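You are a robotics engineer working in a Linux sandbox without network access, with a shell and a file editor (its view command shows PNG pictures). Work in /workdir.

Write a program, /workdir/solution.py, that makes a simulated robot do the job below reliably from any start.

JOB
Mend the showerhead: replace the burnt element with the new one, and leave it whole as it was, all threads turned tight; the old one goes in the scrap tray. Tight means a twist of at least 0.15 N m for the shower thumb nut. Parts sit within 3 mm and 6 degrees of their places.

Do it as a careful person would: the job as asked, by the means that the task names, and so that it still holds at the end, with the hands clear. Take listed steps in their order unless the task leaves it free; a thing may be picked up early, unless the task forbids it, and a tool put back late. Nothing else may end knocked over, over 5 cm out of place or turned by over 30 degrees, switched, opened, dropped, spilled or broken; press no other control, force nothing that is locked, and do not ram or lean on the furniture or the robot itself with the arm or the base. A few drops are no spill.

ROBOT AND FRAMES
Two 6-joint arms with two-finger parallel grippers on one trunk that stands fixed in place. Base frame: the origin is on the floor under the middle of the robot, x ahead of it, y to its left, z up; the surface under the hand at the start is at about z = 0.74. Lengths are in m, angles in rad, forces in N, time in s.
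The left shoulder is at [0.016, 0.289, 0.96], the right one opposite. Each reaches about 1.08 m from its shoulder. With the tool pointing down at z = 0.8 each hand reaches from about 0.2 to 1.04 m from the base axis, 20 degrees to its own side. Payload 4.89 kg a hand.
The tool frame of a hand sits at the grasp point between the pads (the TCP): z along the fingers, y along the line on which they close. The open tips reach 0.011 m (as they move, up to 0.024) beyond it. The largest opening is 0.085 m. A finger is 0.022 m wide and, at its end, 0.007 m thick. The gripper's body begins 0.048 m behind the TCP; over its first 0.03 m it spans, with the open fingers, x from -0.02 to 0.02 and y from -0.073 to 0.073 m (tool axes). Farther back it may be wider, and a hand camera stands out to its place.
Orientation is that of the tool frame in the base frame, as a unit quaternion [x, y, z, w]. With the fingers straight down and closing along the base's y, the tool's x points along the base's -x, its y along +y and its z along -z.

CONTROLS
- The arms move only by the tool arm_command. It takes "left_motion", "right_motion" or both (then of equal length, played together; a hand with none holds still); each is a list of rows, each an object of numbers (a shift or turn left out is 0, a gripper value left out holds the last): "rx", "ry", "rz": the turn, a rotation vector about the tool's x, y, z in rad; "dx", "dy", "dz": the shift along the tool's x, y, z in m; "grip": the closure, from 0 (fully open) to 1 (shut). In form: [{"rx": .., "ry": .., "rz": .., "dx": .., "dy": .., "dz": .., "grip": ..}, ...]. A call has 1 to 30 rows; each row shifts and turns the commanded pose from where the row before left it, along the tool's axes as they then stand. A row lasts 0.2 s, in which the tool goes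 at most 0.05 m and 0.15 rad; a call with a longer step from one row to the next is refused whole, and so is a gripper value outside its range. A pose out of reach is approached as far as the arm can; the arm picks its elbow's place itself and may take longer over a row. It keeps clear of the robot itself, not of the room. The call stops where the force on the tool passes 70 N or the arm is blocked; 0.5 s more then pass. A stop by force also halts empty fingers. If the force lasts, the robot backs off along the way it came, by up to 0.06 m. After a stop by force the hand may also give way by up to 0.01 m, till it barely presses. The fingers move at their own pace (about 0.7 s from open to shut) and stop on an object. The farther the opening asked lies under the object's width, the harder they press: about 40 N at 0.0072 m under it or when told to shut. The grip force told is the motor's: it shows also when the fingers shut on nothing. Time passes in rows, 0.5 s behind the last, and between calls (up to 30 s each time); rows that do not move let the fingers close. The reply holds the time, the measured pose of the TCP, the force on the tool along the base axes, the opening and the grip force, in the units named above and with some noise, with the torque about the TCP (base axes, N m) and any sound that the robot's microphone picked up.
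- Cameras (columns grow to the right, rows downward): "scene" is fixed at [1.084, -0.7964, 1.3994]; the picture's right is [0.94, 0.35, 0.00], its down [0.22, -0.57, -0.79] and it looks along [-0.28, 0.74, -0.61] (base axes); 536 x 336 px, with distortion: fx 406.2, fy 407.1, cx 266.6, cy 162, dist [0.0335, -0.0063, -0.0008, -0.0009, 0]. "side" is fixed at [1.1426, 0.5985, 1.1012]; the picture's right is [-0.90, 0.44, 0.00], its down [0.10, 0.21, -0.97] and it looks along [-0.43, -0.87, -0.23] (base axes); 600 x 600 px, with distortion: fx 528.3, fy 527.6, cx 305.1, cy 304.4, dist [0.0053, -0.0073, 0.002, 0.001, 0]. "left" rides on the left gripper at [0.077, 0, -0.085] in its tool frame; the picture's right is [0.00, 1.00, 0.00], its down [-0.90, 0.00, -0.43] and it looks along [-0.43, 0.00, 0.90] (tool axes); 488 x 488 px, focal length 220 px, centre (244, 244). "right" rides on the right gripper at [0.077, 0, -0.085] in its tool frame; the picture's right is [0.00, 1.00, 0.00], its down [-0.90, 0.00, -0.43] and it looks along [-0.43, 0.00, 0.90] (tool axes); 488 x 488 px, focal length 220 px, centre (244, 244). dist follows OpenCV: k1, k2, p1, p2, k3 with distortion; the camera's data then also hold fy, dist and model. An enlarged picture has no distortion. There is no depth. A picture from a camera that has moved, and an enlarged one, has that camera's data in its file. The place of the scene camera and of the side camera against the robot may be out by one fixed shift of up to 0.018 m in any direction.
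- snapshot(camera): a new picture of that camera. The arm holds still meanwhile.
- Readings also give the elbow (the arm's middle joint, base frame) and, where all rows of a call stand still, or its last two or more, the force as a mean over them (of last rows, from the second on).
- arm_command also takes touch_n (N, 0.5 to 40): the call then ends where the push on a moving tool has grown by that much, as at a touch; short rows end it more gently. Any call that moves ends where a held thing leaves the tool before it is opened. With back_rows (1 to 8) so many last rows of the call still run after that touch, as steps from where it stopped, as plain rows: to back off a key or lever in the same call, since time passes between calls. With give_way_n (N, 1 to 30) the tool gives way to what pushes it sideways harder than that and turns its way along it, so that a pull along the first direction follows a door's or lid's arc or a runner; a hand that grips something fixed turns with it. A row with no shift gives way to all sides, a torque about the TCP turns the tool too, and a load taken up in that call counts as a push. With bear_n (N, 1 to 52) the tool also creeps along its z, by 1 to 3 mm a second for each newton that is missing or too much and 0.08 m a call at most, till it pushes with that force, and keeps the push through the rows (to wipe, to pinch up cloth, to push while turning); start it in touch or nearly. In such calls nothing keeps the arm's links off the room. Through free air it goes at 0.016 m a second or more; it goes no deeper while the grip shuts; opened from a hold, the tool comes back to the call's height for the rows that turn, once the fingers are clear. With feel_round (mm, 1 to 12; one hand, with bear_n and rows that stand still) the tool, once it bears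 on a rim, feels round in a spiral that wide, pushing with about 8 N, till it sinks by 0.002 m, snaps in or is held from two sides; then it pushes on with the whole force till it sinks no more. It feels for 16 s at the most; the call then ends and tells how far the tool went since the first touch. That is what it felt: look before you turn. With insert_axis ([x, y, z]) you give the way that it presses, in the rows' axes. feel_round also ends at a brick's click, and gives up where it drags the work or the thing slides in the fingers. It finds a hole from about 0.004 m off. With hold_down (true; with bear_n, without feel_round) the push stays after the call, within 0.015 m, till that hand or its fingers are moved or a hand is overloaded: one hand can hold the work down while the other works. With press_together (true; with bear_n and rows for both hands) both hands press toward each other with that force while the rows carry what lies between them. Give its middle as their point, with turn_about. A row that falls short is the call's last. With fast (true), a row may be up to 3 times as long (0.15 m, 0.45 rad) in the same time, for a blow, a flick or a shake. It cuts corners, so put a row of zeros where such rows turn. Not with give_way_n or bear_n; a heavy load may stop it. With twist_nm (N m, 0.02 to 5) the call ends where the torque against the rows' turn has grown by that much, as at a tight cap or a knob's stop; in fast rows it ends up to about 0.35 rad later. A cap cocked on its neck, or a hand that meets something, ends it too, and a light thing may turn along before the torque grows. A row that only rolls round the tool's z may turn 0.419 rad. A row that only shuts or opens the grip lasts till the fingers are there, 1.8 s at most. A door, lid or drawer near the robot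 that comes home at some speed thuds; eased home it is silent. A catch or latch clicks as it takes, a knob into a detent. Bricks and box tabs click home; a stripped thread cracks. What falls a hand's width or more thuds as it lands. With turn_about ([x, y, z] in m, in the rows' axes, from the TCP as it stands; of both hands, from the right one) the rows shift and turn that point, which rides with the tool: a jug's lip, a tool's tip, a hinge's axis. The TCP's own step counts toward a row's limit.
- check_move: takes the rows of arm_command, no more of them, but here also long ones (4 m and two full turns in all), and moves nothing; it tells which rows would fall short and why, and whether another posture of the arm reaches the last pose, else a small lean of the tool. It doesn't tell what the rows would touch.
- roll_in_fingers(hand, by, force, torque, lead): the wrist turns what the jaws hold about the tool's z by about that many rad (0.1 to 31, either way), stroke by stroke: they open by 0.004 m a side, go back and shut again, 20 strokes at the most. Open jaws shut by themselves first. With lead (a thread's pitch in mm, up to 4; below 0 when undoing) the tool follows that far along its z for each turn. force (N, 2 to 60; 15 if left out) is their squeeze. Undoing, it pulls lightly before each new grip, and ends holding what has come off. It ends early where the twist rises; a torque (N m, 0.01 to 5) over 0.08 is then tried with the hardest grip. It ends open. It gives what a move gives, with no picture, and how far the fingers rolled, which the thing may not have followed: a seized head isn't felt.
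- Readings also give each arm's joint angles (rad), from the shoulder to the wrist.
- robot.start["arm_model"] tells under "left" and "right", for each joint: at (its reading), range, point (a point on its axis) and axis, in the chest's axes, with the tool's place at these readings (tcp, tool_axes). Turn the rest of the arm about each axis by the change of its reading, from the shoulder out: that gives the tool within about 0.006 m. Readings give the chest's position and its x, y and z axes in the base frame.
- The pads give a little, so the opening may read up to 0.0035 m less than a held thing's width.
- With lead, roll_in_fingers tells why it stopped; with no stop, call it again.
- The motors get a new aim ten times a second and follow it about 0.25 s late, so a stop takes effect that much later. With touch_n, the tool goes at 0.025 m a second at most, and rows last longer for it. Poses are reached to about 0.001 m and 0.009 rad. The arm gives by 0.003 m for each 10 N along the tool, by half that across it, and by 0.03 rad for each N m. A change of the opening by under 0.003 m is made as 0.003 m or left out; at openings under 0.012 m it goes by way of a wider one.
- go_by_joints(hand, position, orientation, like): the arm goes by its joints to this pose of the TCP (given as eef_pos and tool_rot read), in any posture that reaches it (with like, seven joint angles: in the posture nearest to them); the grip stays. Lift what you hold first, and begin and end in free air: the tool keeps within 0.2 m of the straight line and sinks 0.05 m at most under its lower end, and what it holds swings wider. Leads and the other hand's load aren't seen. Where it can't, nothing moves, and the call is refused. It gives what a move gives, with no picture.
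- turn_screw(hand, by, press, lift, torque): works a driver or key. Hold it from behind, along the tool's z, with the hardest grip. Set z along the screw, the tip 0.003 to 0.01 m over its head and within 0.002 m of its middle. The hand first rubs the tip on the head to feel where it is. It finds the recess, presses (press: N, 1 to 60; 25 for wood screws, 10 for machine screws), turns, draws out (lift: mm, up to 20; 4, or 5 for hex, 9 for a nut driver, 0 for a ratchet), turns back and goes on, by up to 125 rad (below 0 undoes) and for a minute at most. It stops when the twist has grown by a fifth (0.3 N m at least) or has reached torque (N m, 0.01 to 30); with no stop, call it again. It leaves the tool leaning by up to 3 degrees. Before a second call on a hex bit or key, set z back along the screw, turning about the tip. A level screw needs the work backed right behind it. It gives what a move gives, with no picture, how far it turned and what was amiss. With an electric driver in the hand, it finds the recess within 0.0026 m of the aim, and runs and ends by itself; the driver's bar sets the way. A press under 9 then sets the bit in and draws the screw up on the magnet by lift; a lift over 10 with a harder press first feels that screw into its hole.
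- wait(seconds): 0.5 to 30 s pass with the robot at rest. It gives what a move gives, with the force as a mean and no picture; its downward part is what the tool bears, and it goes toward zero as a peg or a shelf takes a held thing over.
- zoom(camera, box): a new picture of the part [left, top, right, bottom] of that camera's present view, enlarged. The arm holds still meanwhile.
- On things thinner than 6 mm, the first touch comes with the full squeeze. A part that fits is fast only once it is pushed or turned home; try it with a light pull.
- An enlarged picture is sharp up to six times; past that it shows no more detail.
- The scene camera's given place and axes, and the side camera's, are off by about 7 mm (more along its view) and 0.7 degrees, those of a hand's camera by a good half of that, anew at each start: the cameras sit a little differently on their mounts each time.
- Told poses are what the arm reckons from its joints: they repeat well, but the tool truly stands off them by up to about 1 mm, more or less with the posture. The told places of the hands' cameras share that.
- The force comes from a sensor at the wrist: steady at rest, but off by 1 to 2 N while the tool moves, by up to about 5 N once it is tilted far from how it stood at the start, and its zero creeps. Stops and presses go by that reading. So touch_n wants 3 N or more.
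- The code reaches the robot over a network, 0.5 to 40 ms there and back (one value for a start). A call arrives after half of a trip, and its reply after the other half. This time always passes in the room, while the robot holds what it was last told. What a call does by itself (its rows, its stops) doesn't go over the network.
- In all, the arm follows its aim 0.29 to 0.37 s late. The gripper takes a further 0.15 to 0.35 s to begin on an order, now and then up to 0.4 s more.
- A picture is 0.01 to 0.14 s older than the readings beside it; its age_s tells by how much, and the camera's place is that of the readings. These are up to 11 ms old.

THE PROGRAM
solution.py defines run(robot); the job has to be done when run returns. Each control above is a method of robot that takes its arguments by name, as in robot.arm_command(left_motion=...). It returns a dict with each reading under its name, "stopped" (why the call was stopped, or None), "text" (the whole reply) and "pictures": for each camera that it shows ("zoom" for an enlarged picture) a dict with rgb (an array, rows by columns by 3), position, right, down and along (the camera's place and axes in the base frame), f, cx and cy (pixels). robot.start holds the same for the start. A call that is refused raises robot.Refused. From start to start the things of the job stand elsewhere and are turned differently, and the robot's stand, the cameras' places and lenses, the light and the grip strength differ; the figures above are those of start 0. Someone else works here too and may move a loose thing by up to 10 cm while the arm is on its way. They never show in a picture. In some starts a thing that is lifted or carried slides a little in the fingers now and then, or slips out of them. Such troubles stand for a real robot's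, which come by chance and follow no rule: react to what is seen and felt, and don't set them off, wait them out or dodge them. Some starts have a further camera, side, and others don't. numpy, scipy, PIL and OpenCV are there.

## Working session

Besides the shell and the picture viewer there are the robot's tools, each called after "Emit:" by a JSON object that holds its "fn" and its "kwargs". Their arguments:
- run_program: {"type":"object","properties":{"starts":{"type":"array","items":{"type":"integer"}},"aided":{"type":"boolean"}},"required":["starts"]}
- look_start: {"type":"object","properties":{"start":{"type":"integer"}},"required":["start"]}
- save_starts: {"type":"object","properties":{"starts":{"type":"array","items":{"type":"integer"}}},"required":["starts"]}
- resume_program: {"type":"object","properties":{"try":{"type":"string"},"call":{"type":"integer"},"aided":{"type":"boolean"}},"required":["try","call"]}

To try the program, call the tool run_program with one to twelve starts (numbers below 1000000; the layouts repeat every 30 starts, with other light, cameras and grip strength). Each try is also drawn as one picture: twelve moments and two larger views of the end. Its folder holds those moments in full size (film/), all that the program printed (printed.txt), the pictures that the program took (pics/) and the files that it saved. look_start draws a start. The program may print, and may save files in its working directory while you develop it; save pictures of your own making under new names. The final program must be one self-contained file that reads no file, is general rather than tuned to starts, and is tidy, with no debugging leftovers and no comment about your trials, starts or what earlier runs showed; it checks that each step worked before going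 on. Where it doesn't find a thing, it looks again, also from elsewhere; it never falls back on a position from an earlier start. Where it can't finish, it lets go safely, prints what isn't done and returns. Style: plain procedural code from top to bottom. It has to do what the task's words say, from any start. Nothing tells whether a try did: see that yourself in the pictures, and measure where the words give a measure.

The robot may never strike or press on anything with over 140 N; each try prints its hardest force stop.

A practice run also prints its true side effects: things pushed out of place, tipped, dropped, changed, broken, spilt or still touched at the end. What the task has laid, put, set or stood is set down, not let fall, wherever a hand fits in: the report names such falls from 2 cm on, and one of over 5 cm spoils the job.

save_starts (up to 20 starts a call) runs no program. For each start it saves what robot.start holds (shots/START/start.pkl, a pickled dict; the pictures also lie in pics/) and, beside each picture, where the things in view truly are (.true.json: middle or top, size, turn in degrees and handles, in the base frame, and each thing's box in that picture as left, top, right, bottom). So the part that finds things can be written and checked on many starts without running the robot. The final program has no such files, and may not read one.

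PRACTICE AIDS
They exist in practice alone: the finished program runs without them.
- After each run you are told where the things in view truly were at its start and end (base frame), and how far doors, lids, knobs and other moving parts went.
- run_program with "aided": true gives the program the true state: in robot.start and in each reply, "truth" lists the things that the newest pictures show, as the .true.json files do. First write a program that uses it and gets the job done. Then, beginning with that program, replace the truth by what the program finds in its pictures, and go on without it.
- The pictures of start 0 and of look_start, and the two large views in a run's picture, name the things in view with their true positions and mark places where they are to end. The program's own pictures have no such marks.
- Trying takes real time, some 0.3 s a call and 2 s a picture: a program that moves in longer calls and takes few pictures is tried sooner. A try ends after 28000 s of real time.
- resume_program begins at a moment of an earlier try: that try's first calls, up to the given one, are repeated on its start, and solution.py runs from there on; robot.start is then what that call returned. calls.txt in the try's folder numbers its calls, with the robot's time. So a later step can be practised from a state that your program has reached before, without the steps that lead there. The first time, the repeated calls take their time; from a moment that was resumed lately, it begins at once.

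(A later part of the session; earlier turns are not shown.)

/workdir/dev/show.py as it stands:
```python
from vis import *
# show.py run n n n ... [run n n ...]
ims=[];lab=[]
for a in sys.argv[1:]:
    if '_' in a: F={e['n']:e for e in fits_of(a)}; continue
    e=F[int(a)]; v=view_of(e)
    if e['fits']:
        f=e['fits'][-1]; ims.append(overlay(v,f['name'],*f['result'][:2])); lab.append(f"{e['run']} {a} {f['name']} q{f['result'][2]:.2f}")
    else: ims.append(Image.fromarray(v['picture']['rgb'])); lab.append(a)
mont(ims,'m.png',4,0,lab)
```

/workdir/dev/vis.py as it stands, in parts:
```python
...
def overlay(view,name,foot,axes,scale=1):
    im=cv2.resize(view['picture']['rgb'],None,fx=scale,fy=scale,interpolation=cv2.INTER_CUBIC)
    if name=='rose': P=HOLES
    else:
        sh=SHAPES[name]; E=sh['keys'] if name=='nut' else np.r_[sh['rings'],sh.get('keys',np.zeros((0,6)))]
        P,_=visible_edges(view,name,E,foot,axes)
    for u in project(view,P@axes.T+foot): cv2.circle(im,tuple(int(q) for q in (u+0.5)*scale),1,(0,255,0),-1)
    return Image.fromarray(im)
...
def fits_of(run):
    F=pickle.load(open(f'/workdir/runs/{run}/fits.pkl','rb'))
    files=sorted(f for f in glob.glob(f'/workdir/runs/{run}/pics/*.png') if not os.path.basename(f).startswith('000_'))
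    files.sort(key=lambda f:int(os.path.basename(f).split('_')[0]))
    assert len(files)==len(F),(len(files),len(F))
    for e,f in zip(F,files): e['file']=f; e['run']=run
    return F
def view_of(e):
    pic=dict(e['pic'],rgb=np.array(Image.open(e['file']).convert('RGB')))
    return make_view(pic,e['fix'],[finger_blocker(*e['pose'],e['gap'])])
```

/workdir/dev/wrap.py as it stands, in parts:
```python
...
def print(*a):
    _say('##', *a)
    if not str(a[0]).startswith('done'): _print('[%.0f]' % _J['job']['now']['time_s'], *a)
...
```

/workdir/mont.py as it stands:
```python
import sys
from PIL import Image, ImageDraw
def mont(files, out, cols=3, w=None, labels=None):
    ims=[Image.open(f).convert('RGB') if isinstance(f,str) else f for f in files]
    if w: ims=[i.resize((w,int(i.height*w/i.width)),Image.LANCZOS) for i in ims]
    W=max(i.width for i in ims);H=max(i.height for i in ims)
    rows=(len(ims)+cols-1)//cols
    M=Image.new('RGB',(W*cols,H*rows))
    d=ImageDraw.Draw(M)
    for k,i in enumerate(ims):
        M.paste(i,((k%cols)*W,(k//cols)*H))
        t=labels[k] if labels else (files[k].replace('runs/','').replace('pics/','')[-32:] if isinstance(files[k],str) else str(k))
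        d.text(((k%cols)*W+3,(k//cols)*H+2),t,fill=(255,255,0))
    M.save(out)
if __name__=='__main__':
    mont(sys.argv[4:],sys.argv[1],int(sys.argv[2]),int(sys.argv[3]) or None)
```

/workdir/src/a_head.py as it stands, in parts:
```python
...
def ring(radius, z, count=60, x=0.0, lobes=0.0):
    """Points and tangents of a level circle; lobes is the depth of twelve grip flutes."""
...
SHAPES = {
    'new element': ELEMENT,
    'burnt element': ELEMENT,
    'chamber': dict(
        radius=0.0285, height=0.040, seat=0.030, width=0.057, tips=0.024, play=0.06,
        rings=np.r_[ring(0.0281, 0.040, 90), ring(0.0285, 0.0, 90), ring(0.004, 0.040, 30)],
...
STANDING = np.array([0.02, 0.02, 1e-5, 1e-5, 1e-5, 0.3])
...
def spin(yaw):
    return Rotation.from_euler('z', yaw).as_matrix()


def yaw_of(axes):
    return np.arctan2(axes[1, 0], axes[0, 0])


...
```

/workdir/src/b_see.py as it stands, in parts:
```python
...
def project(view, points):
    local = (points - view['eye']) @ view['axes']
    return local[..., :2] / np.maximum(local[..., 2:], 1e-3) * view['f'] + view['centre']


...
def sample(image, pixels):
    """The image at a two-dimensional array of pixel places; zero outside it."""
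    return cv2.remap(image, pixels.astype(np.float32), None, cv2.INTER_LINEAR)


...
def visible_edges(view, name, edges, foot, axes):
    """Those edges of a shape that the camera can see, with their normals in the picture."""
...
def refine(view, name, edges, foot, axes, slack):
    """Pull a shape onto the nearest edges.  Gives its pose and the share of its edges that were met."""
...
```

```bash
cd /workdir && show(){ echo "=== $1"; grep -n -B$3 -A$4 "$2" runs/014_start$1/log.txt | cut -c1-250 | head -$(( $3 + $4 + 1 )); }; show 3 'washer is not between' 10 6; show 11 'held thing left' 5 10; show 11 'new element is not between' 8 16; show 2 'washer has tilted' 12 12;  show 5 'not seen in the fingers' 16 3
```

```text
=== 3
286- 400.5 c281 arm 5 r [ 869.9 -262.6  903. ] [-89.8   0. ] F [ 0.2 -0.3  0.3] Mz 0.01 gap 0.0203
287- 401.4 c282 go_ 0 r [ 869.9 -262.4  903.1] [-89.9  -0. ] F [-0.2  0.1  0.2] Mz 0.0 gap 0.0203
288- 401.4 c283   fit washer q 0.68 [ 871.1 -265.2  876.7] moved [ 1.2 -2.7 -0.8] yaw -3.5 tilt 2.2 err [ 1.1 -2.2 -1.3] yaw 113 tilt 4 t 0.1
289- 401.4 c284   fit rose q 1.00 [ 870.2 -199.1  781.6] moved [-0.   0.1 -0. ] yaw 6.5 tilt 0.0 err [ 1.2 -0.1 -0.4] yaw 96 tilt 0 t 0.1
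290- 402.7 c285 arm 2 r [ 868.9 -195.9  902.2] [-89.9  -0.2] F [-0.3 -0.3 -0.4] Mz 0.0 gap 0.0203
291- 403.6 c286 go_ 0 r [ 868.8 -196.2  902.6] [-89.9  -0. ] F [-0.3 -0.1 -0.2] Mz 0.01 gap 0.0203
292- 403.6 c287   fit washer q 0.71 [ 870.3 -199.4  875.8] moved [ 0.3 -0.4 -0.4] yaw -9.8 tilt 1.9 err [ 1.3 -2.4 -1.2] yaw 113 tilt 4 t 0.1
293- 406.4 c288 arm 12 touch_n r [ 868.6 -196.3  880.5] [-89.9   0. ] F [-0.3  0.2  0.1] Mz 0.0 gap 0.0203 stopped in row 11 (right hand): the force on the tool changed by as much as was asked; the commanded pose now lies on the row's line, as far al
294- 407.8 c289 arm 5 touch_n r [ 868.9 -196.5  878.7] [-89.9   0. ] F [-0.2 -0.4  0.8] Mz 0.0 gap 0.0207 stopped in row 4 (right hand): the force on the tool changed by as much as was asked; the commanded pose now lies on the row's line, as far alon
295- 409.0 c290 arm 1 r [ 869.1 -196.5  902.7] [-89.9  -0. ] F [-0.1  0.3 -0.3] Mz -0.01 gap 0.03 stopped in row 1 (right hand): the held thing left the tool; the commanded pose is now the measured one
296: 409.0 ## trouble: the washer is not between the fingers
297- 409.9 c291 go_ 0 r [ 870.3 -198.8  902.4] [-89.9  -0. ] F [0.1 0.3 0.3] Mz 0.0 gap 0.0199
298- 409.9 c292   fit rose q 0.89 [ 870.4 -199.4  781.6] moved [ 0.2 -0.3 -0. ] yaw 6.5 tilt 0.0 err [ 1.4 -0.4 -0.4] yaw 96 tilt 0 t 0.1
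299- 409.9 c293   fit washer q 0.89 [ 869.8 -200.   845.6] moved [-0.5 -0.6 -0. ] yaw -1.8 tilt 0.0 err [ 1.8 -1.  -0.4] yaw 111 tilt 0 t 0.1
300- 409.9 ## done: fit the washer
301- 412.0 c294 arm 5 r [ 866.4 -384.5  902.9] [-89.9   0.1] F [-0.1 -0.1  0.4] Mz 0.01 gap 0.0199
302- 412.9 c295 go_ 0 r [ 866.5 -384.1  902.8] [-89.9  -0. ] F [-0.3  0.4  0.2] Mz 0.0 gap 0.0199
=== 11
77- 131.7 c76 go_ 0 r [ 835.1 -149.2  901.5] [-90.2  -0. ] F [-0.6 -0.2  0. ] Mz 0.02 gap 0.0407
78- 132.6 c77 arm 1 r [ 835.7 -149.4  876.6] [-90.2  -0. ] F [-0.1 -0.4  0. ] Mz 0.0 gap 0.0407
79- 133.7 c78 arm 2 touch_n r [ 835.7 -149.3  870. ] [-90.2  -0. ] F [-0.3  0.  -0.3] Mz 0.03 gap 0.0407
80- 135.2 c79 arm 1 r [ 835.7 -149.3  870. ] [-90.2  -0. ] F [-0.5 -0.2 -0.7] Mz 0.03 gap 0.0229
81- 136.3 c80 arm 2 r [ 835.8 -149.5  901.9] [-90.2  -0. ] F [ 0.6 -0.1 -1.1] Mz -0.02 gap 0.0229
82: 137.8 c81 arm 4 r [ 683.5 -141.9  902.2] [-90.2   0.1] F [ 0.5  0.1 -1. ] Mz 0.0 gap 0.0191 heard: thud stopped in row 4 (right hand): the held thing left the tool; the commanded pose is now the measured one
83: 137.8 ## trouble: the right hand was stopped in row 4 (right hand): the held thing left the tool; the commanded pose is now the measured one
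84- 138.7 c82 go_ 0 r [ 683.6 -142.   902. ] [-90.2   0.1] F [ 0.8  0.  -0.7] Mz 0.01 gap 0.0191
85- 140.0 c83 arm 3 r [ 683.8 -142.1  787.1] [-90.2   0. ] F [-0.1  0.   0.5] Mz 0.0 gap 0.0191
86- 141.9 c84 arm 7 touch_n r [ 684.4 -142.3  776.4] [-90.1   0. ] F [-1.1 -0.2  1.7] Mz 0.01 gap 0.0191 stopped in row 7 (right hand): the force on the tool changed by as much as was asked; the commanded pose now lies on the row's line, as far along
87- 143.0 c85 arm 3 touch_n r [ 684.8 -142.2  776.5] [-90.1   0. ] F [-1.1 -0.3  1.7] Mz -0.02 gap 0.0191 stopped in row 3 (right hand): the force on the tool changed by as much as was asked; the commanded pose now lies on the row's line, as far alon
88- 144.5 c86 arm 1 r [ 684.  -141.5  776.5] [-90.1   0. ] F [-0.4 -0.1 -0.6] Mz -0.01 gap 0.0412
89- 146.0 c87 arm 4 r [ 683.9 -141.7  902.1] [-90.1   0. ] F [-0.2 -0.1 -0.4] Mz -0.01 gap 0.0412
90- 149.1 c88 arm 12 r [ 759.5 -150.3 1155.9] [0. 0.] F [-0.5 -0.5 -0.7] Mz -0.04 gap 0.0412
91- 150.0 c89 go_ 0 r [ 759.4 -150.2 1157. ] [-0.1  0. ] F [-0.5  0.  -0.7] Mz -0.04 gap 0.0412
92- 153.2 c91 arm 12 r [ 835.4 -148.9  902.8] [-90.    0.1] F [-0.2 -0.1  0.2] Mz 0.0 gap 0.0412
=== 11
189- 272.9 c189   fit new element q 0.62 [ 786.3 -303.   747. ] moved [3.2 2.4 0. ] yaw -17.2 tilt 0.0 err [ 0.3  0.  -1. ] yaw -17 tilt 0 t 0.4
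190- 274.2 c190 arm 1 r [ 782.9 -305.4  902.5] [-89.8   0. ] F [-0.5  0.7 -0.1] Mz -0.01 gap 0.0412
191- 280.5 c191 arm 28 r [ 786.  -303.2  901.6] [133.   0.] F [-0.8 -0.3 -0.3] Mz -0.01 gap 0.0412
192- 281.4 c192 go_ 0 r [ 785.9 -303.2  901.5] [133.   0.] F [-0.7 -0.2 -0.4] Mz -0.01 gap 0.0412
193- 282.6 c193 arm 3 r [ 786.4 -303.1  806.2] [133.   0.] F [ 0.1 -1.2 -0.1] Mz 0.02 gap 0.0412
194- 284.1 c194 arm 4 touch_n r [ 786.3 -303.3  787.5] [132.8   0. ] F [-0.3 -0.3  0.9] Mz -0.01 gap 0.0412
195- 285.6 c195 arm 1 r [ 786.3 -303.3  787.4] [133.   0.] F [-0.5  0.1  0.8] Mz 0.0 gap 0.0225
196- 287.0 c196 arm 4 r [ 786.4 -303.1  906.6] [132.8   0. ] F [ 0.  -0.2 -0.5] Mz 0.0 gap 0.0 stopped in row 4 (right hand): the held thing left the tool; the commanded pose is now the measured one
197: 287.0 ## trouble: the new element is not between the fingers
198- 288.5 c197 arm 1 r [ 786.2 -302.9  906.5] [132.8   0. ] F [ 0.1 -0.4 -0.5] Mz -0.01 gap 0.0447
199- 292.6 c198 arm 17 r [ 759.  -149.7 1155.9] [-0.1  0. ] F [-0.2 -0.1 -0.5] Mz -0.01 gap 0.0447
200- 293.4 c199 go_ 0 r [ 760.5 -150.  1156.7] [0. 0.] F [-0.6 -0.9 -0.5] Mz 0.01 gap 0.0447
201- 296.9 c201 arm 12 r [ 781.9 -306.   902.8] [-89.8  -0.1] F [-0.2 -0.7 -0.1] Mz 0.03 gap 0.0447
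202- 297.8 c202 go_ 0 r [ 781.8 -306.1  901.9] [-90.   -0.1] F [-0.2 -0.4  0.3] Mz 0.01 gap 0.0447
203- 297.8 c203   fit new element q 0.65 [ 784.9 -302.9  747. ] moved [2.9 2.8 0. ] yaw -16.3 tilt 0.0 err [-0.1  0.1 -1. ] yaw -16 tilt 0 t 0.3
204- 299.7 c204 arm 1 r [ 781.8 -306.1  901.9] [-90.   -0.1] F [-0.1 -0.4  0. ] Mz 0.01 gap 0.0407
205- 306.0 c205 arm 28 r [ 784.6 -303.1  901.5] [133.7  -0.2] F [ 0.  -0.7 -0.2] Mz 0.0 gap 0.0407
206- 306.9 c206 go_ 0 r [ 784.6 -303.1  901.5] [133.7  -0.2] F [-0.2 -0.1 -0.3] Mz 0.0 gap 0.0407
207- 308.1 c207 arm 3 r [ 785.3 -303.   806.6] [133.7  -0.2] F [-0.6  0.  -0.7] Mz 0.03 gap 0.0407
208- 309.6 c208 arm 4 touch_n r [ 785.4 -303.1  787.8] [133.7  -0.2] F [-0.6 -0.6 -0.3] Mz 0.02 gap 0.0407
209- 311.1 c209 arm 1 r [ 785.4 -303.1  787.7] [133.7  -0.2] F [-0.3 -0.6 -0.3] Mz 0.02 gap 0.0225
210- 312.6 c210 arm 4 r [ 784.4 -303.   907. ] [133.7   0. ] F [ 0.  -0.2 -0.7] Mz 0.01 gap 0.0225
211- 318.9 c211 arm 28 r [ 835.4 -224.4  907.2] [-90.   -0.1] F [-0.6 -0.3 -0.6] Mz -0.02 gap 0.0225
212- 319.8 c212 go_ 0 r [ 835.3 -224.3  907.2] [-90.   -0.1] F [-0.5 -0.3 -0.6] Mz -0.01 gap 0.0225
213- 319.8 c213   fit new element q 0.87 [ 834.8 -223.9  867.6] moved [-0.5  0.9  1. ] yaw 119.5 tilt 0.9 err [-0.2  0.1 -0.4] yaw 120 tilt 0 t 0.3
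=== 2
281- 375.6 c276 arm 2 touch_n r [ 671.6 -248.3  772.6] [-89.8   0. ] F [ 0.  -0.3  1.4] Mz 0.01 gap 0.0407
282- 377.1 c277 arm 1 r [ 671.6 -248.3  772.6] [-89.8   0. ] F [-0.3  0.1  1.3] Mz 0.02 gap 0.0216
283- 378.6 c278 arm 4 r [ 671.1 -248.3  902.4] [-89.8   0. ] F [-0.1  0.6  0.9] Mz 0.0 gap 0.0216
284- 379.8 c279 arm 3 r [ 763.6 -201.8  902.4] [-89.9  -0.1] F [-0.1 -0.6  0.5] Mz 0.01 gap 0.0216
285- 380.7 c280 go_ 0 r [ 763.5 -201.9  902.3] [-89.9   0. ] F [0. 0. 1.] Mz 0.01 gap 0.0216
286- 380.7 c281   fit washer q 0.86 [ 764.1 -202.9  877.7] moved [ 0.6 -0.7  0.5] yaw -4.4 tilt 7.3 err [ 0.1 -1.9  0.7] yaw 67 tilt 10 t 0.1
287- 380.7 c282   fit rose q 1.00 [ 763.1 -138.7  781.5] moved [-0.4  0.   0. ] yaw -14.4 tilt 0.0 err [ 1.1  0.3 -0.5] yaw 76 tilt 0 t 0.1
288- 382.1 c283 arm 2 r [ 762.6 -138.   902. ] [-89.9  -0.1] F [-0.3  0.   1.2] Mz 0.0 gap 0.0216
289- 383.0 c284 go_ 0 r [ 762.6 -137.8  902.2] [-89.9   0. ] F [-0.8 -0.1  1. ] Mz 0.0 gap 0.0216
290- 383.0 c285   fit washer q 0.85 [ 763.  -138.2  878.1] moved [-0.2  0.7  0.5] yaw -1.9 tilt 10.7 err [-0.  -1.2  1.1] yaw 67 tilt 10 t 0.1
291- 384.0 c286 go_ 0 r [ 762.6 -137.8  902.2] [-89.9   0. ] F [-0.8 -0.3  1.3] Mz 0.0 gap 0.0216
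292- 384.0 c287   fit washer q 0.76 [ 763.  -138.1  878.2] moved [-0.   0.1  0.1] yaw -3.8 tilt 11.2 err [-0.  -1.1  1.2] yaw 67 tilt 10 t 0.1
293: 384.0 ## trouble: the washer has tilted in the fingers
294- 385.6 c288 arm 4 r [ 670.7 -249.   901.9] [-89.9   0.2] F [ 0.5 -0.1  0.9] Mz 0.01 gap 0.0216
295- 386.5 c289 go_ 0 r [ 671.  -248.4  902. ] [-89.9   0. ] F [0.2 0.9 1.3] Mz 0.0 gap 0.0216
296- 387.7 c290 arm 3 r [ 671.7 -248.3  786.4] [-89.8   0. ] F [-0.3 -0.1  1.7] Mz 0.01 gap 0.0216
297- 389.8 c291 arm 7 touch_n r [ 671.6 -248.5  772. ] [-89.8   0.1] F [-1.1  0.4  1.8] Mz 0.01 gap 0.0216 stopped in row 7 (right hand): the force on the tool changed by as much as was asked; the commanded pose now lies on the row's line, as far alo
298- 391.1 c292 arm 1 r [ 671.6 -248.5  772. ] [-89.8   0.1] F [-1.   0.2  1.5] Mz 0.0 gap 0.041
299- 392.5 c293 arm 4 r [ 671.5 -248.4  901.9] [-89.8   0.1] F [-0.3  0.   0.5] Mz -0.02 gap 0.041
300- 393.4 c294 go_ 0 r [ 672.1 -249.   902.1] [-89.8   0.1] F [-0.6  0.1  1. ] Mz 0.0 gap 0.041
301- 393.4 c295   fit washer q 0.94 [ 672.5 -247.4  747.4] moved [ 0.5  1.3 -0. ] yaw -3.6 tilt 0.0 err [ 1.5 -0.4 -0.6] yaw 68 tilt 0 t 0.1
302- 394.4 c296 arm 1 r [ 672.1 -249.   902. ] [-89.8   0.1] F [-0.9  0.3  1.2] Mz 0.0 gap 0.041
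303- 395.3 c297 go_ 0 r [ 672.1 -247.3  902.2] [-89.8   0.1] F [-0.4 -0.5  0.6] Mz 0.0 gap 0.041
304- 396.7 c298 arm 4 r [ 672.1 -247.3  778.5] [-89.8   0.1] F [-0.2 -0.1  0.8] Mz 0.01 gap 0.041
305- 397.8 c299 arm 2 touch_n r [ 672.  -247.1  773. ] [-89.8   0.1] F [-0.1  0.   2.4] Mz 0.02 gap 0.041
=== 5
320- 436.9 c315 go_ 0 r [ 788.4 -324.4  904.1] [-89.8   0.1] F [-0.3 -0.1  0.1] Mz -0.04 gap 0.0288
321- 436.9 c316   fit nut q 0.59 [ 788.8 -328.1  874. ] moved [-0.4 -0.7 -0.4] yaw 0.3 tilt 2.1 err [ 0.8 -3.1 -4. ] yaw -14 tilt 0 t 0.2
322- 436.9 c317   fit rose q 1.00 [ 788.2 -257.3  782.8] moved [-0.1 -0.   0. ] yaw -22.4 tilt 0.0 err [1.2 0.7 0.8] yaw 113 tilt 0 t 0.1
323- 438.3 c318 arm 2 r [ 787.8 -252.3  904.1] [-89.8   0.1] F [-0.2 -0.7 -0.4] Mz -0.02 gap 0.0288
324- 439.2 c319 go_ 0 r [ 787.8 -252.1  904.1] [-89.8   0.1] F [-0.3 -0.6 -0.1] Mz -0.02 gap 0.0288
325- 439.2 c320   fit nut q 0.53 [ 788.8 -255.6  874.1] moved [0.6 0.2 0. ] yaw 0.3 tilt 0.7 err [ 1.8 -2.6 -3.9] yaw -14 tilt 0 t 0.2
326- 441.4 c321 arm 7 touch_n r [ 787.9 -252.2  891.7] [-89.8   0.1] F [-0.4 -0.6  1. ] Mz 0.01 gap 0.0288 stopped in row 7 (right hand): the force on the tool changed by as much as was asked; the commanded pose now lies on the row's line, as far alo
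327- 442.6 c322 arm 3 touch_n r [ 787.7 -253.1  890.7] [-89.8   0.1] F [-0.1 -0.1 -0.4] Mz -0.01 gap 0.0288 stopped in row 3 (right hand): the force on the tool changed by as much as was asked; the commanded pose now lies on the row's line, as far al
328- 443.5 c323 arm 1 r [ 787.8 -251.9  903.6] [-89.8   0.1] F [-0.3 -0.2 -0.3] Mz -0.01 gap 0.0288
329- 444.6 c324 arm 2 r [ 788.  -324.4  903.4] [-89.8   0.1] F [-0.5  0.1 -0.1] Mz -0.02 gap 0.0288
330- 445.5 c325 go_ 0 r [ 788.  -324.3  903.5] [-89.8   0.1] F [-0.6  0.1  0.1] Mz -0.03 gap 0.0288
331- 445.5 c326   fit nut q 0.52 [ 788.9 -327.1  874.4] moved [-0.2  0.7  1. ] yaw 2.7 tilt 4.4 err [ 0.9 -2.1 -2.6] yaw -14 tilt 0 t 0.2
332- 445.5 c327   fit rose q 0.97 [ 788.5 -257.2  782.9] moved [0.3 0.  0. ] yaw -22.4 tilt 0.0 err [1.5 0.8 0.9] yaw 113 tilt 0 t 0.1
333- 447.0 c328 arm 2 r [ 787.5 -255.6  903.5] [-89.8   0.1] F [-0.4 -0.3  0.2] Mz -0.01 gap 0.0288
334- 447.9 c329 go_ 0 r [ 787.5 -256.   903.5] [-89.8   0.1] F [-0.5 -0.5  0. ] Mz -0.01 gap 0.0288
335- 447.9 c330   fit nut q 0.39 [ 788.6 -258.3  874.6] moved [0.2 0.5 0.2] yaw 6.3 tilt 9.6 err [ 1.6 -1.3 -2.4] yaw -14 tilt 0 t 0.2
336: 447.9 ## trouble: the nut is not seen in the fingers as it was taken
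337- 449.8 c331 arm 5 r [ 916.1 -351.1  903.9] [-89.8   0.1] F [-0.3 -0.3  0.4] Mz -0.02 gap 0.0288
338- 450.7 c332 go_ 0 r [ 915.9 -351.   903.8] [-89.8   0.1] F [-0.4 -0.1 -0.2] Mz -0.03 gap 0.0288
339- 452.0 c333 arm 3 r [ 916.5 -351.   792.8] [-89.8   0.1] F [-0.2 -0.3  0.5] Mz -0.01 gap 0.0288
```

```bash
cd /workdir && cat > dev/t7.py <<'EOF'
from vis import *
np.set_printoptions(precision=1,suppress=True)
N={'body': 'showerhead body', 'new element': 'new element', 'burnt element': 'burnt element', 'chamber': 'heating chamber','spreader': 'water spreader', 'rose': 'spray rose', 'washer': 'red sealing washer', 'nut': 'shower thumb nut'}
for run in sys.argv[1:]:
    seen=set(); out=[]
    for e in fits_of(run):
        for f in e['fits']:
            if f['slack'][3]>0.05:
                t=e['truth'].get(N[f['name']])
                if not t: continue
                tcp=e['pose'][0]
                key=f['name']
                if key in seen: continue
                seen.add(key)
                c=np.array(t['centre']); g=f['guess'][0]+f['guess'][1][:,2]*SHAPES[f['name']]['height']/2
                out.append('%s %s t%s'%(key[:4],(c-g)*1e3,t.get('tilt')))
    print(run[4:],' | '.join(out))
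EOF
python3 dev/t7.py $(cd runs; ls -d 014*); python3 mont.py m.png 4 0 runs/014_start8/pics/108_zoom.png runs/014_start10/pics/107_zoom.png 2>/dev/null || ls runs/014_start8/pics | head -30
```

```text
start1 new  [ 0.1 -1.   0.1] t0 | cham [-0.3  0.9  0.5] t0 | spre [-0.1  1.1  0.1] t0 | rose [0.4 0.2 0.6] t0 | wash [-0.3  0.9  1.6] t7 | nut [-0.2  0.4 -0. ] t0
start10 
start11 new  [-0.3  0.8  1. ] t0 | cham [-0.1 -0.1  1.2] t0 | spre [0.1 0.1 1. ] t0 | rose [-0.4  0.2  1.1] t0 | wash [-0.4 -0.2  0.6] t1 | nut [-0.5 -0.4  1.5] t0
start12 new  [ 0.3 -0.9 -0.5] t0 | cham [0.3 1.7 0.1] t0 | spre [ 0.1  1.1 -0.6] t0 | rose [ 0.3  1.3 -0.4] t0 | wash [0.2 1.8 1.4] t6 | nut [0.4 0.3 0.1] t0
start2 new  [ 0.7 -0.5  0.2] t0 | cham [-0.1  0.4  0.8] t0 | spre [-0.3  0.1  1.2] t0 | rose [ 0.2 -0.2  0.4] t0 | wash [0.6 1.2 2.4] t10 | nut [ 0.4 -0.6  0.9] t0
start3 new  [-0.2  0.4  0.4] t0 | cham [-0.1  1.4  0.4] t0 | spre [0.2 0.8 0.5] t0 | rose [0.2 0.4 0.6] t0 | wash [ 0.  -0.5  1. ] t4 | nut [-0.4  0.5  0.6] t0
start4 new  [0.5 1.1 0.7] t0 | cham [ 0.5 -0.2  0.7] t0 | spre [0.1 0.1 0.1] t0 | rose [-0.3  0.1  0.2] t0 | wash [-0.4  0.4  0.9] t2 | nut [0.1 0.1 0.7] t0
start5 new  [-0.   0.4 -1.3] t0 | cham [-0.4 -0.8 -1.2] t0 | spre [-0.5 -0.2 -0.2] t0 | rose [-0.5 -0.4 -1.2] t0 | wash [-0.1 -0.8  1.5] t4 | nut [-0.3 -0.5 -1. ] t0
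start6 new  [-0.   1.2 -0. ] t0 | cham [0.  1.8 0.1] t0
start7 new  [0.3 1.  0.7] t0 | cham [0.4 2.4 1. ] t0 | spre [-0.4  1.4  0.8] t0 | rose [0.3 1.6 1.2] t0 | wash [-0.4  2.3  2.3] t4 | nut [0.3 0.9 0.9] t0
start8 
start9 new  [-0.6 -0.4 -0.3] t1 | cham [-0.9 -0.1  0.1] t0 | spre [-0.5 -1.1 -0.2] t0 | rose [-0.2 -1.1 -0.1] t0 | wash [-0.6 -1.3  0.8] t4 | nut [-0.3 -0.5 -0.5] t0
```

```bash
cd /workdir && python3 dev/show.py 014_start8 108 115 014_start10 107 014_start2 281 285 014_start3 283 287 293
```

```text
(no output)
```

View /workdir/m.png

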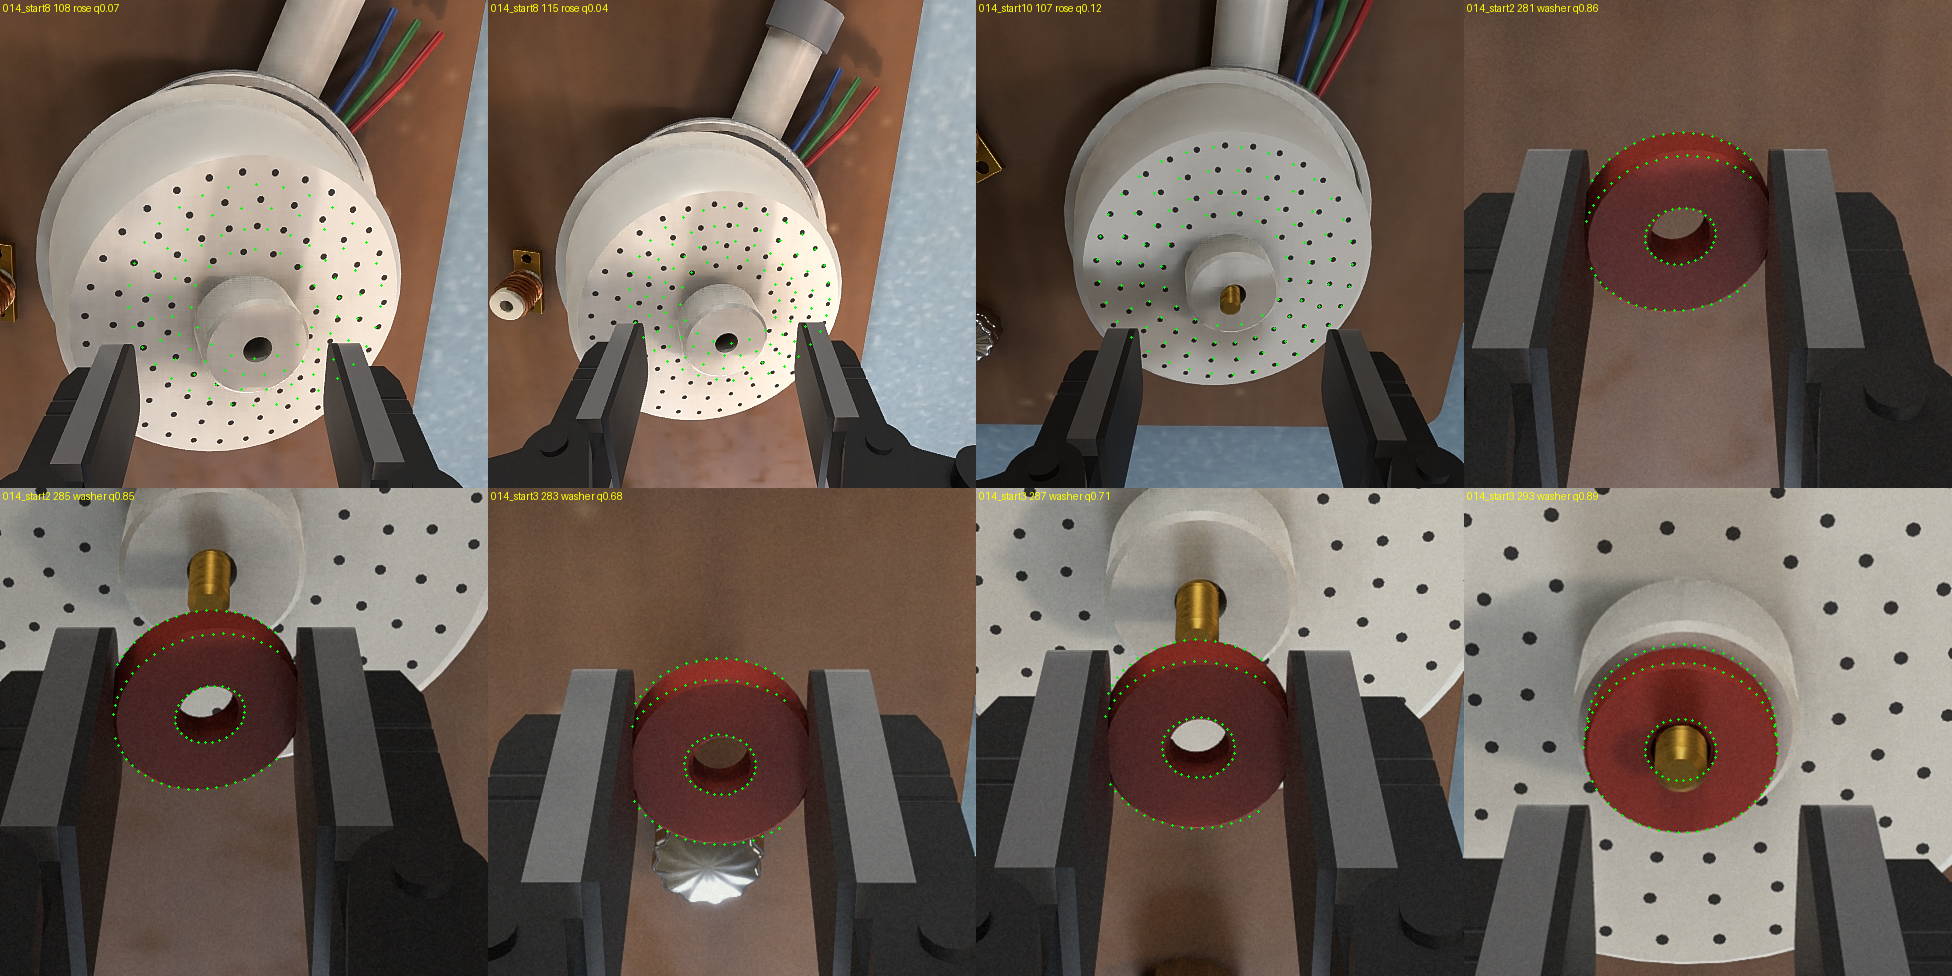

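```bash
cd /workdir && cat > dev/t8.py <<'EOF'
from vis import *
ims=[]
for run,n in [('014_start1',32),('014_start1',304),('014_start12',342),('014_start3',344),('014_start11',381),('014_start9',32)]:
    F={e['n']:e for e in fits_of(run)}
    e=F[n]; im=Image.open(e['file']).convert('RGB')
    if n in (342,): im=im.crop((150,170,330,350))
    elif n==344: pass
    else: im=im.crop((90,80,410,400))
    ims.append(im.resize((640,640),Image.BICUBIC))
mont(ims,'m.png',3,0)
EOF
python3 dev/t8.py
```

```text
(no output)
```

View /workdir/m.png

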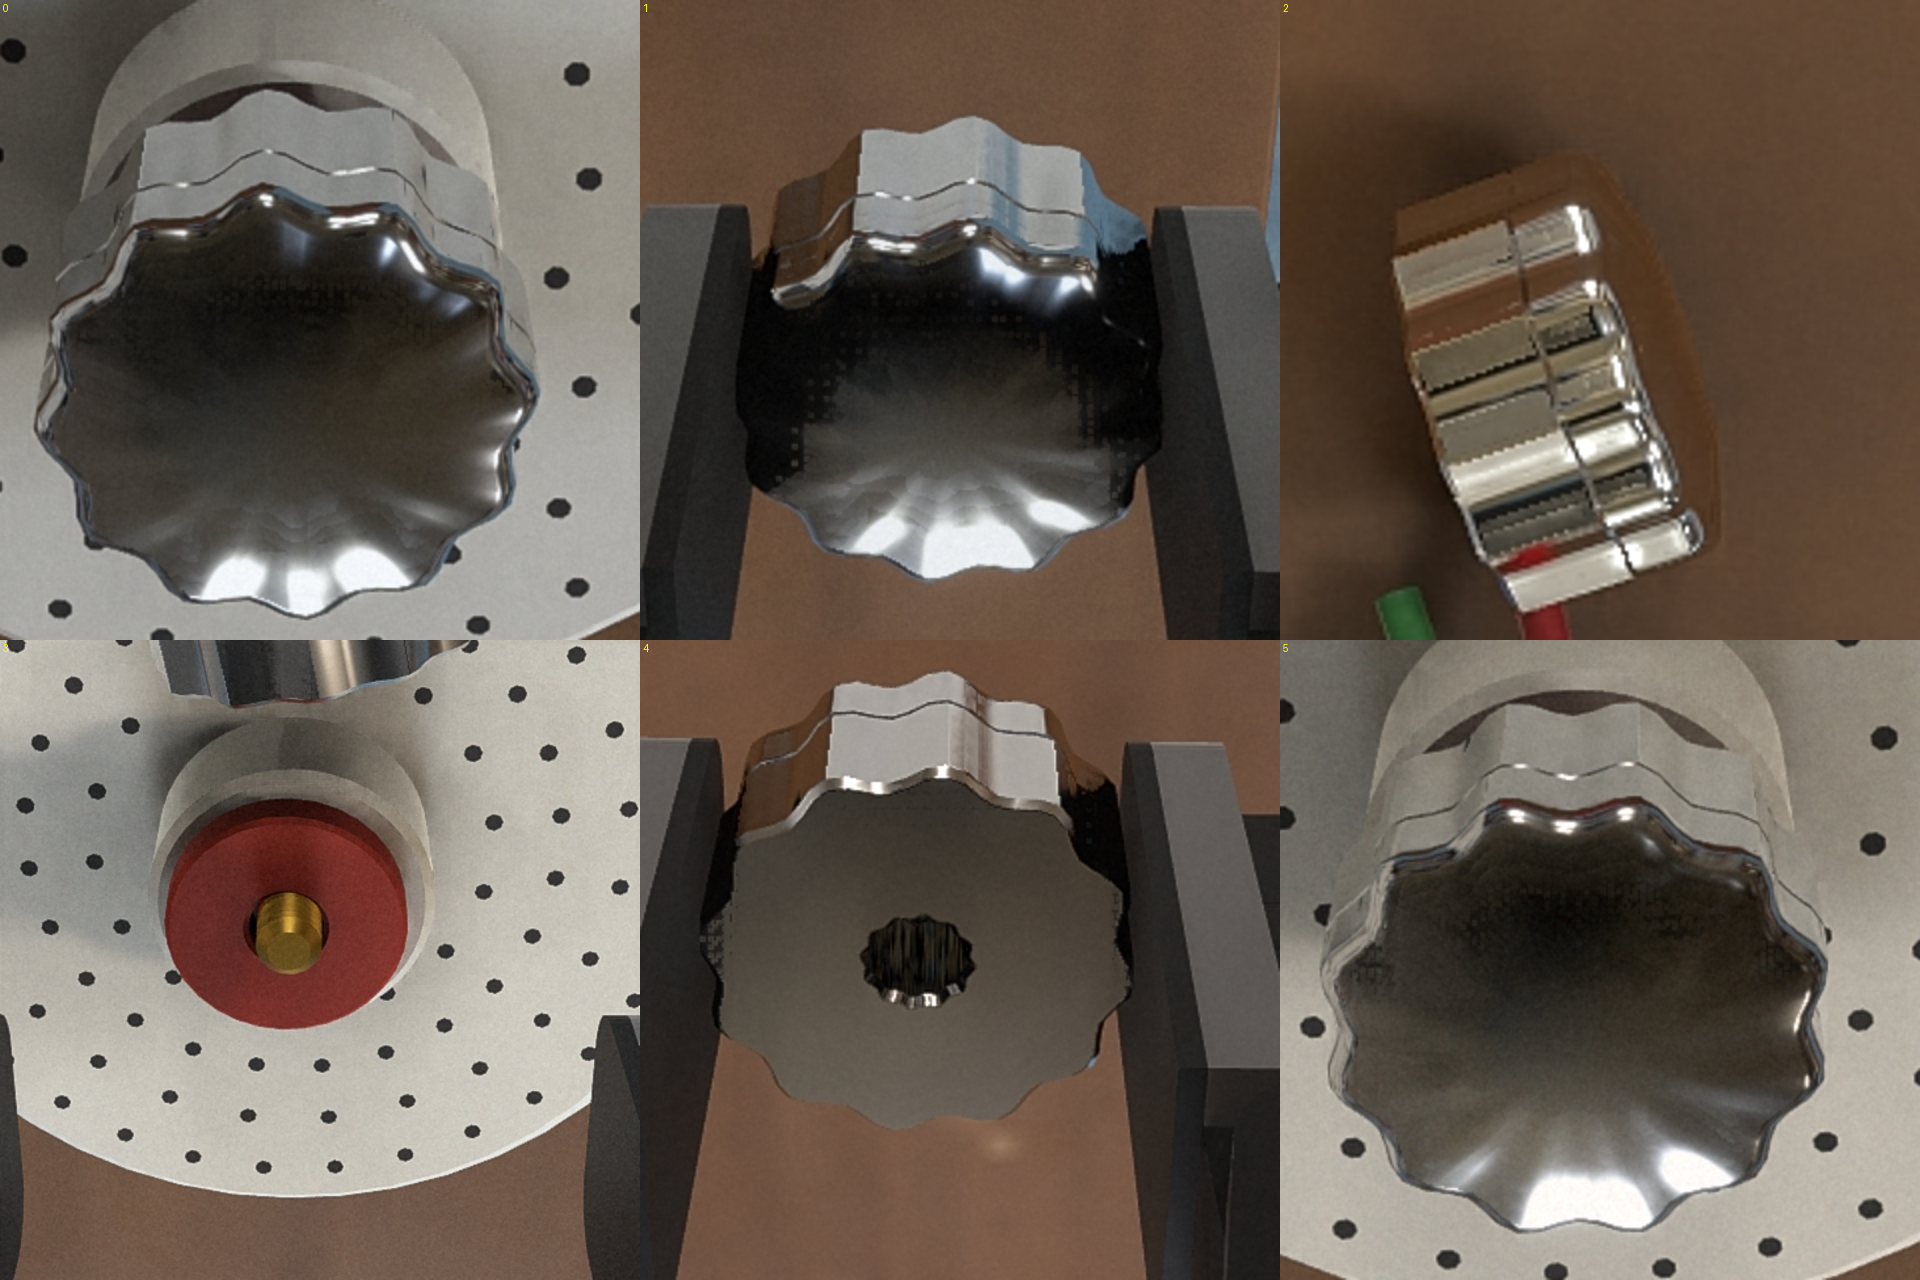

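```bash
cd /workdir && cat > dev/t9.py <<'EOF'
from vis import *
np.set_printoptions(precision=2,suppress=True)
data=[]
for run in sorted(os.path.basename(r) for r in glob.glob('runs/014*')):
    first=True
    for e in fits_of(run):
        t=e['truth'].get('shower thumb nut')
        for f in e['fits']:
            if f['name']=='nut' and t and t.get('tilt')==0 and f['result'][2]>0.45:
                inhand=f['slack'][3]>0.05
                if inhand and not first: continue
                if inhand: first=False
                foot=f['guess'][0] if inhand else f['result'][0]
                data.append([view_of(e),foot.copy(),spin(yaw_of(f['result'][1])),inhand,run,e['n'],np.r_[t['centre'][:2],t['foot_top_z'][0]]])
print(len(data))
pickle.dump([(d[4],d[5],d[3],d[1],d[2]) for d in data],open('/tmp/nutviews.pkl','wb'))
def model(p): return np.r_[ring(p[0],p[1],144,lobes=p[6]),ring(p[2],p[3],144,lobes=p[7]),ring(p[4],p[5],144,lobes=p[7])]
p=np.array([.0138,.0148,.0143,.0075,.0143,.0004,.0006,.0006])
SHAPES['nut']['solid']=[(0.0137,0.0,0.0146)]
for it in range(4):
    obs=[]
    for d in data:
        E=model(p); v=d[0]
        pl,tu,q=refine(v,'nut',E[np.r_[0:144,288:432]],d[1],d[2],STANDING); d[1],d[2]=pl,tu
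        pts,nor=visible_edges(v,'nut',E,pl,tu)
        idx=[np.flatnonzero((E[:,:3]==x).all(1))[0] for x in pts]
        pix=project(v,pts@tu.T+pl)
        image=cv2.GaussianBlur(np.log(v['rgb']+30),(0,0),0.9); w=3.0
        steps=np.arange(-2*w,2*w+.1,.25); line=sample(image,pix[:,None]+nor[:,None]*steps[:,None])
        slope=np.linalg.norm(line[:,4:]-line[:,:-4],axis=2)
        peak=np.where((slope[:,1:-1]>=slope[:,:-2])&(slope[:,1:-1]>=slope[:,2:]),slope[:,1:-1],0)
        best=(np.sqrt(peak)*np.exp(-(steps[3:-3]/w)**2/2)).argmax(1); tar=pix+nor*steps[3:-3][best,None]; ok=peak[np.arange(len(best)),best]>.025
        obs.append((np.array(idx)[ok],nor[ok],tar[ok],q))
    def res(x):
        E=model(x[:8]); out=[]
        for k,(d,(idx,nor,tar,q)) in enumerate(zip(data,obs)):
            dx=x[8+3*k:11+3*k]; out.append(((project(d[0],E[idx,:3]@(spin(dx[2]*50)@d[2]).T+d[1]+[dx[0],dx[1],0])-tar)*nor).sum(1))
        return np.concatenate(out)
    r=least_squares(res,np.r_[p,np.zeros(3*len(data))],x_scale=1e-4,loss='cauchy',f_scale=.8,max_nfev=15)
    p=r.x[:8]; print(p*1e3,np.mean([o[3] for o in obs]),np.median(np.abs(r.fun)))
for d in data: print(d[4],d[5],d[3],(d[1]-d[6])*1e3)
mont([overlay(d[0],'nut',d[1],d[2]) for d in data[:8]],'m.png',4,0) if not SHAPES['nut'].update(keys=model(p)) else 0
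EOF
time python3 dev/t9.py
```

```text
47
[13.74 15.47 14.12  9.05 14.23  1.73  0.6   0.57] 0.600317885485641 0.786626459024504
[13.77 14.93 14.16  9.05 14.26  1.39  0.6   0.6 ] 0.6497820575874811 0.6692634298090284
[13.8  14.74 14.2   9.18 14.26  1.39  0.6   0.61] 0.6655756139438485 0.6835563033728147
[13.81 14.9  14.22  9.62 14.23  1.73  0.6   0.62] 0.675922431014816 0.6590116290636228
014_start1 32 False [ 1.9  -0.25 -0.18]
014_start1 67 False [ 1.55 -0.2  -0.18]
014_start1 295 False [ 1.64 -0.1  -0.18]
014_start1 304 True [ 1.22 -0.59  0.02]
014_start10 32 False [-0.67 -0.19 -0.68]
014_start10 66 False [-1.03  0.28 -0.68]
014_start11 32 False [ 0.72 -0.11 -0.98]
014_start11 67 False [-0.9   0.61 -0.98]
014_start11 320 False [-0.95  0.36 -0.98]
014_start11 329 True [ 0.03  0.54 -1.48]
014_start11 341 False [ 0.04  0.49 -0.98]
014_start12 43 False [ 0.49 -0.48 -0.08]
014_start12 78 False [ 1.39 -1.04 -0.08]
014_start12 309 False [ 0.51 -0.73 -0.08]
014_start12 318 True [ 0.41 -0.8  -0.08]
014_start2 31 False [ 0.91  0.59 -0.58]
014_start2 66 False [ 0.74  0.15 -0.58]
014_start2 318 False [ 0.91  0.16 -0.58]
014_start2 327 True [ 0.7   0.27 -0.88]
014_start3 32 False [ 1.39 -0.62 -0.38]
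014_start3 68 False [ 0.99  0.05 -0.38]
014_start3 296 False [ 1.38 -0.01 -0.38]
014_start3 305 True [ 1.49 -0.77 -0.58]
014_start3 319 False [ 1.09 -0.06 -0.38]
014_start4 32 False [-1.1   0.19 -0.38]
014_start4 67 False [-1.36  0.4  -0.38]
014_start4 338 False [-1.59  0.1  -0.38]
014_start4 347 True [-1.06 -0.05  0.32]
014_start5 32 False [1.79 0.67 0.82]
014_start5 68 False [1.66 1.26 0.82]
014_start5 297 False [1.44 0.91 0.82]
014_start5 306 True [0.83 0.44 1.02]
014_start5 338 False [1.06 1.06 0.82]
014_start6 32 False [ 0.14 -0.69 -0.38]
014_start6 67 False [-0.72 -0.08 -0.38]
014_start7 31 False [ 0.54 -1.74 -0.98]
014_start7 66 False [ 0.27 -2.05 -0.98]
014_start7 314 False [ 0.15 -1.95 -0.98]
014_start7 323 True [-0.25 -0.88 -0.88]
014_start7 345 False [ 0.14 -1.56 -0.98]
014_start7 387 False [ 0.04 -1.76 -0.98]
014_start8 32 False [ 0.59 -0.49 -0.38]
014_start8 67 False [ 0.06 -0.97 -0.38]
014_start9 32 False [1.06 0.65 0.12]
014_start9 67 False [0.04 1.44 0.12]
014_start9 300 False [0.11 1.17 0.12]
014_start9 309 True [0.16 0.74 0.52]
real	0m32.108s
user	0m43.913s
sys	0m0.630s
```

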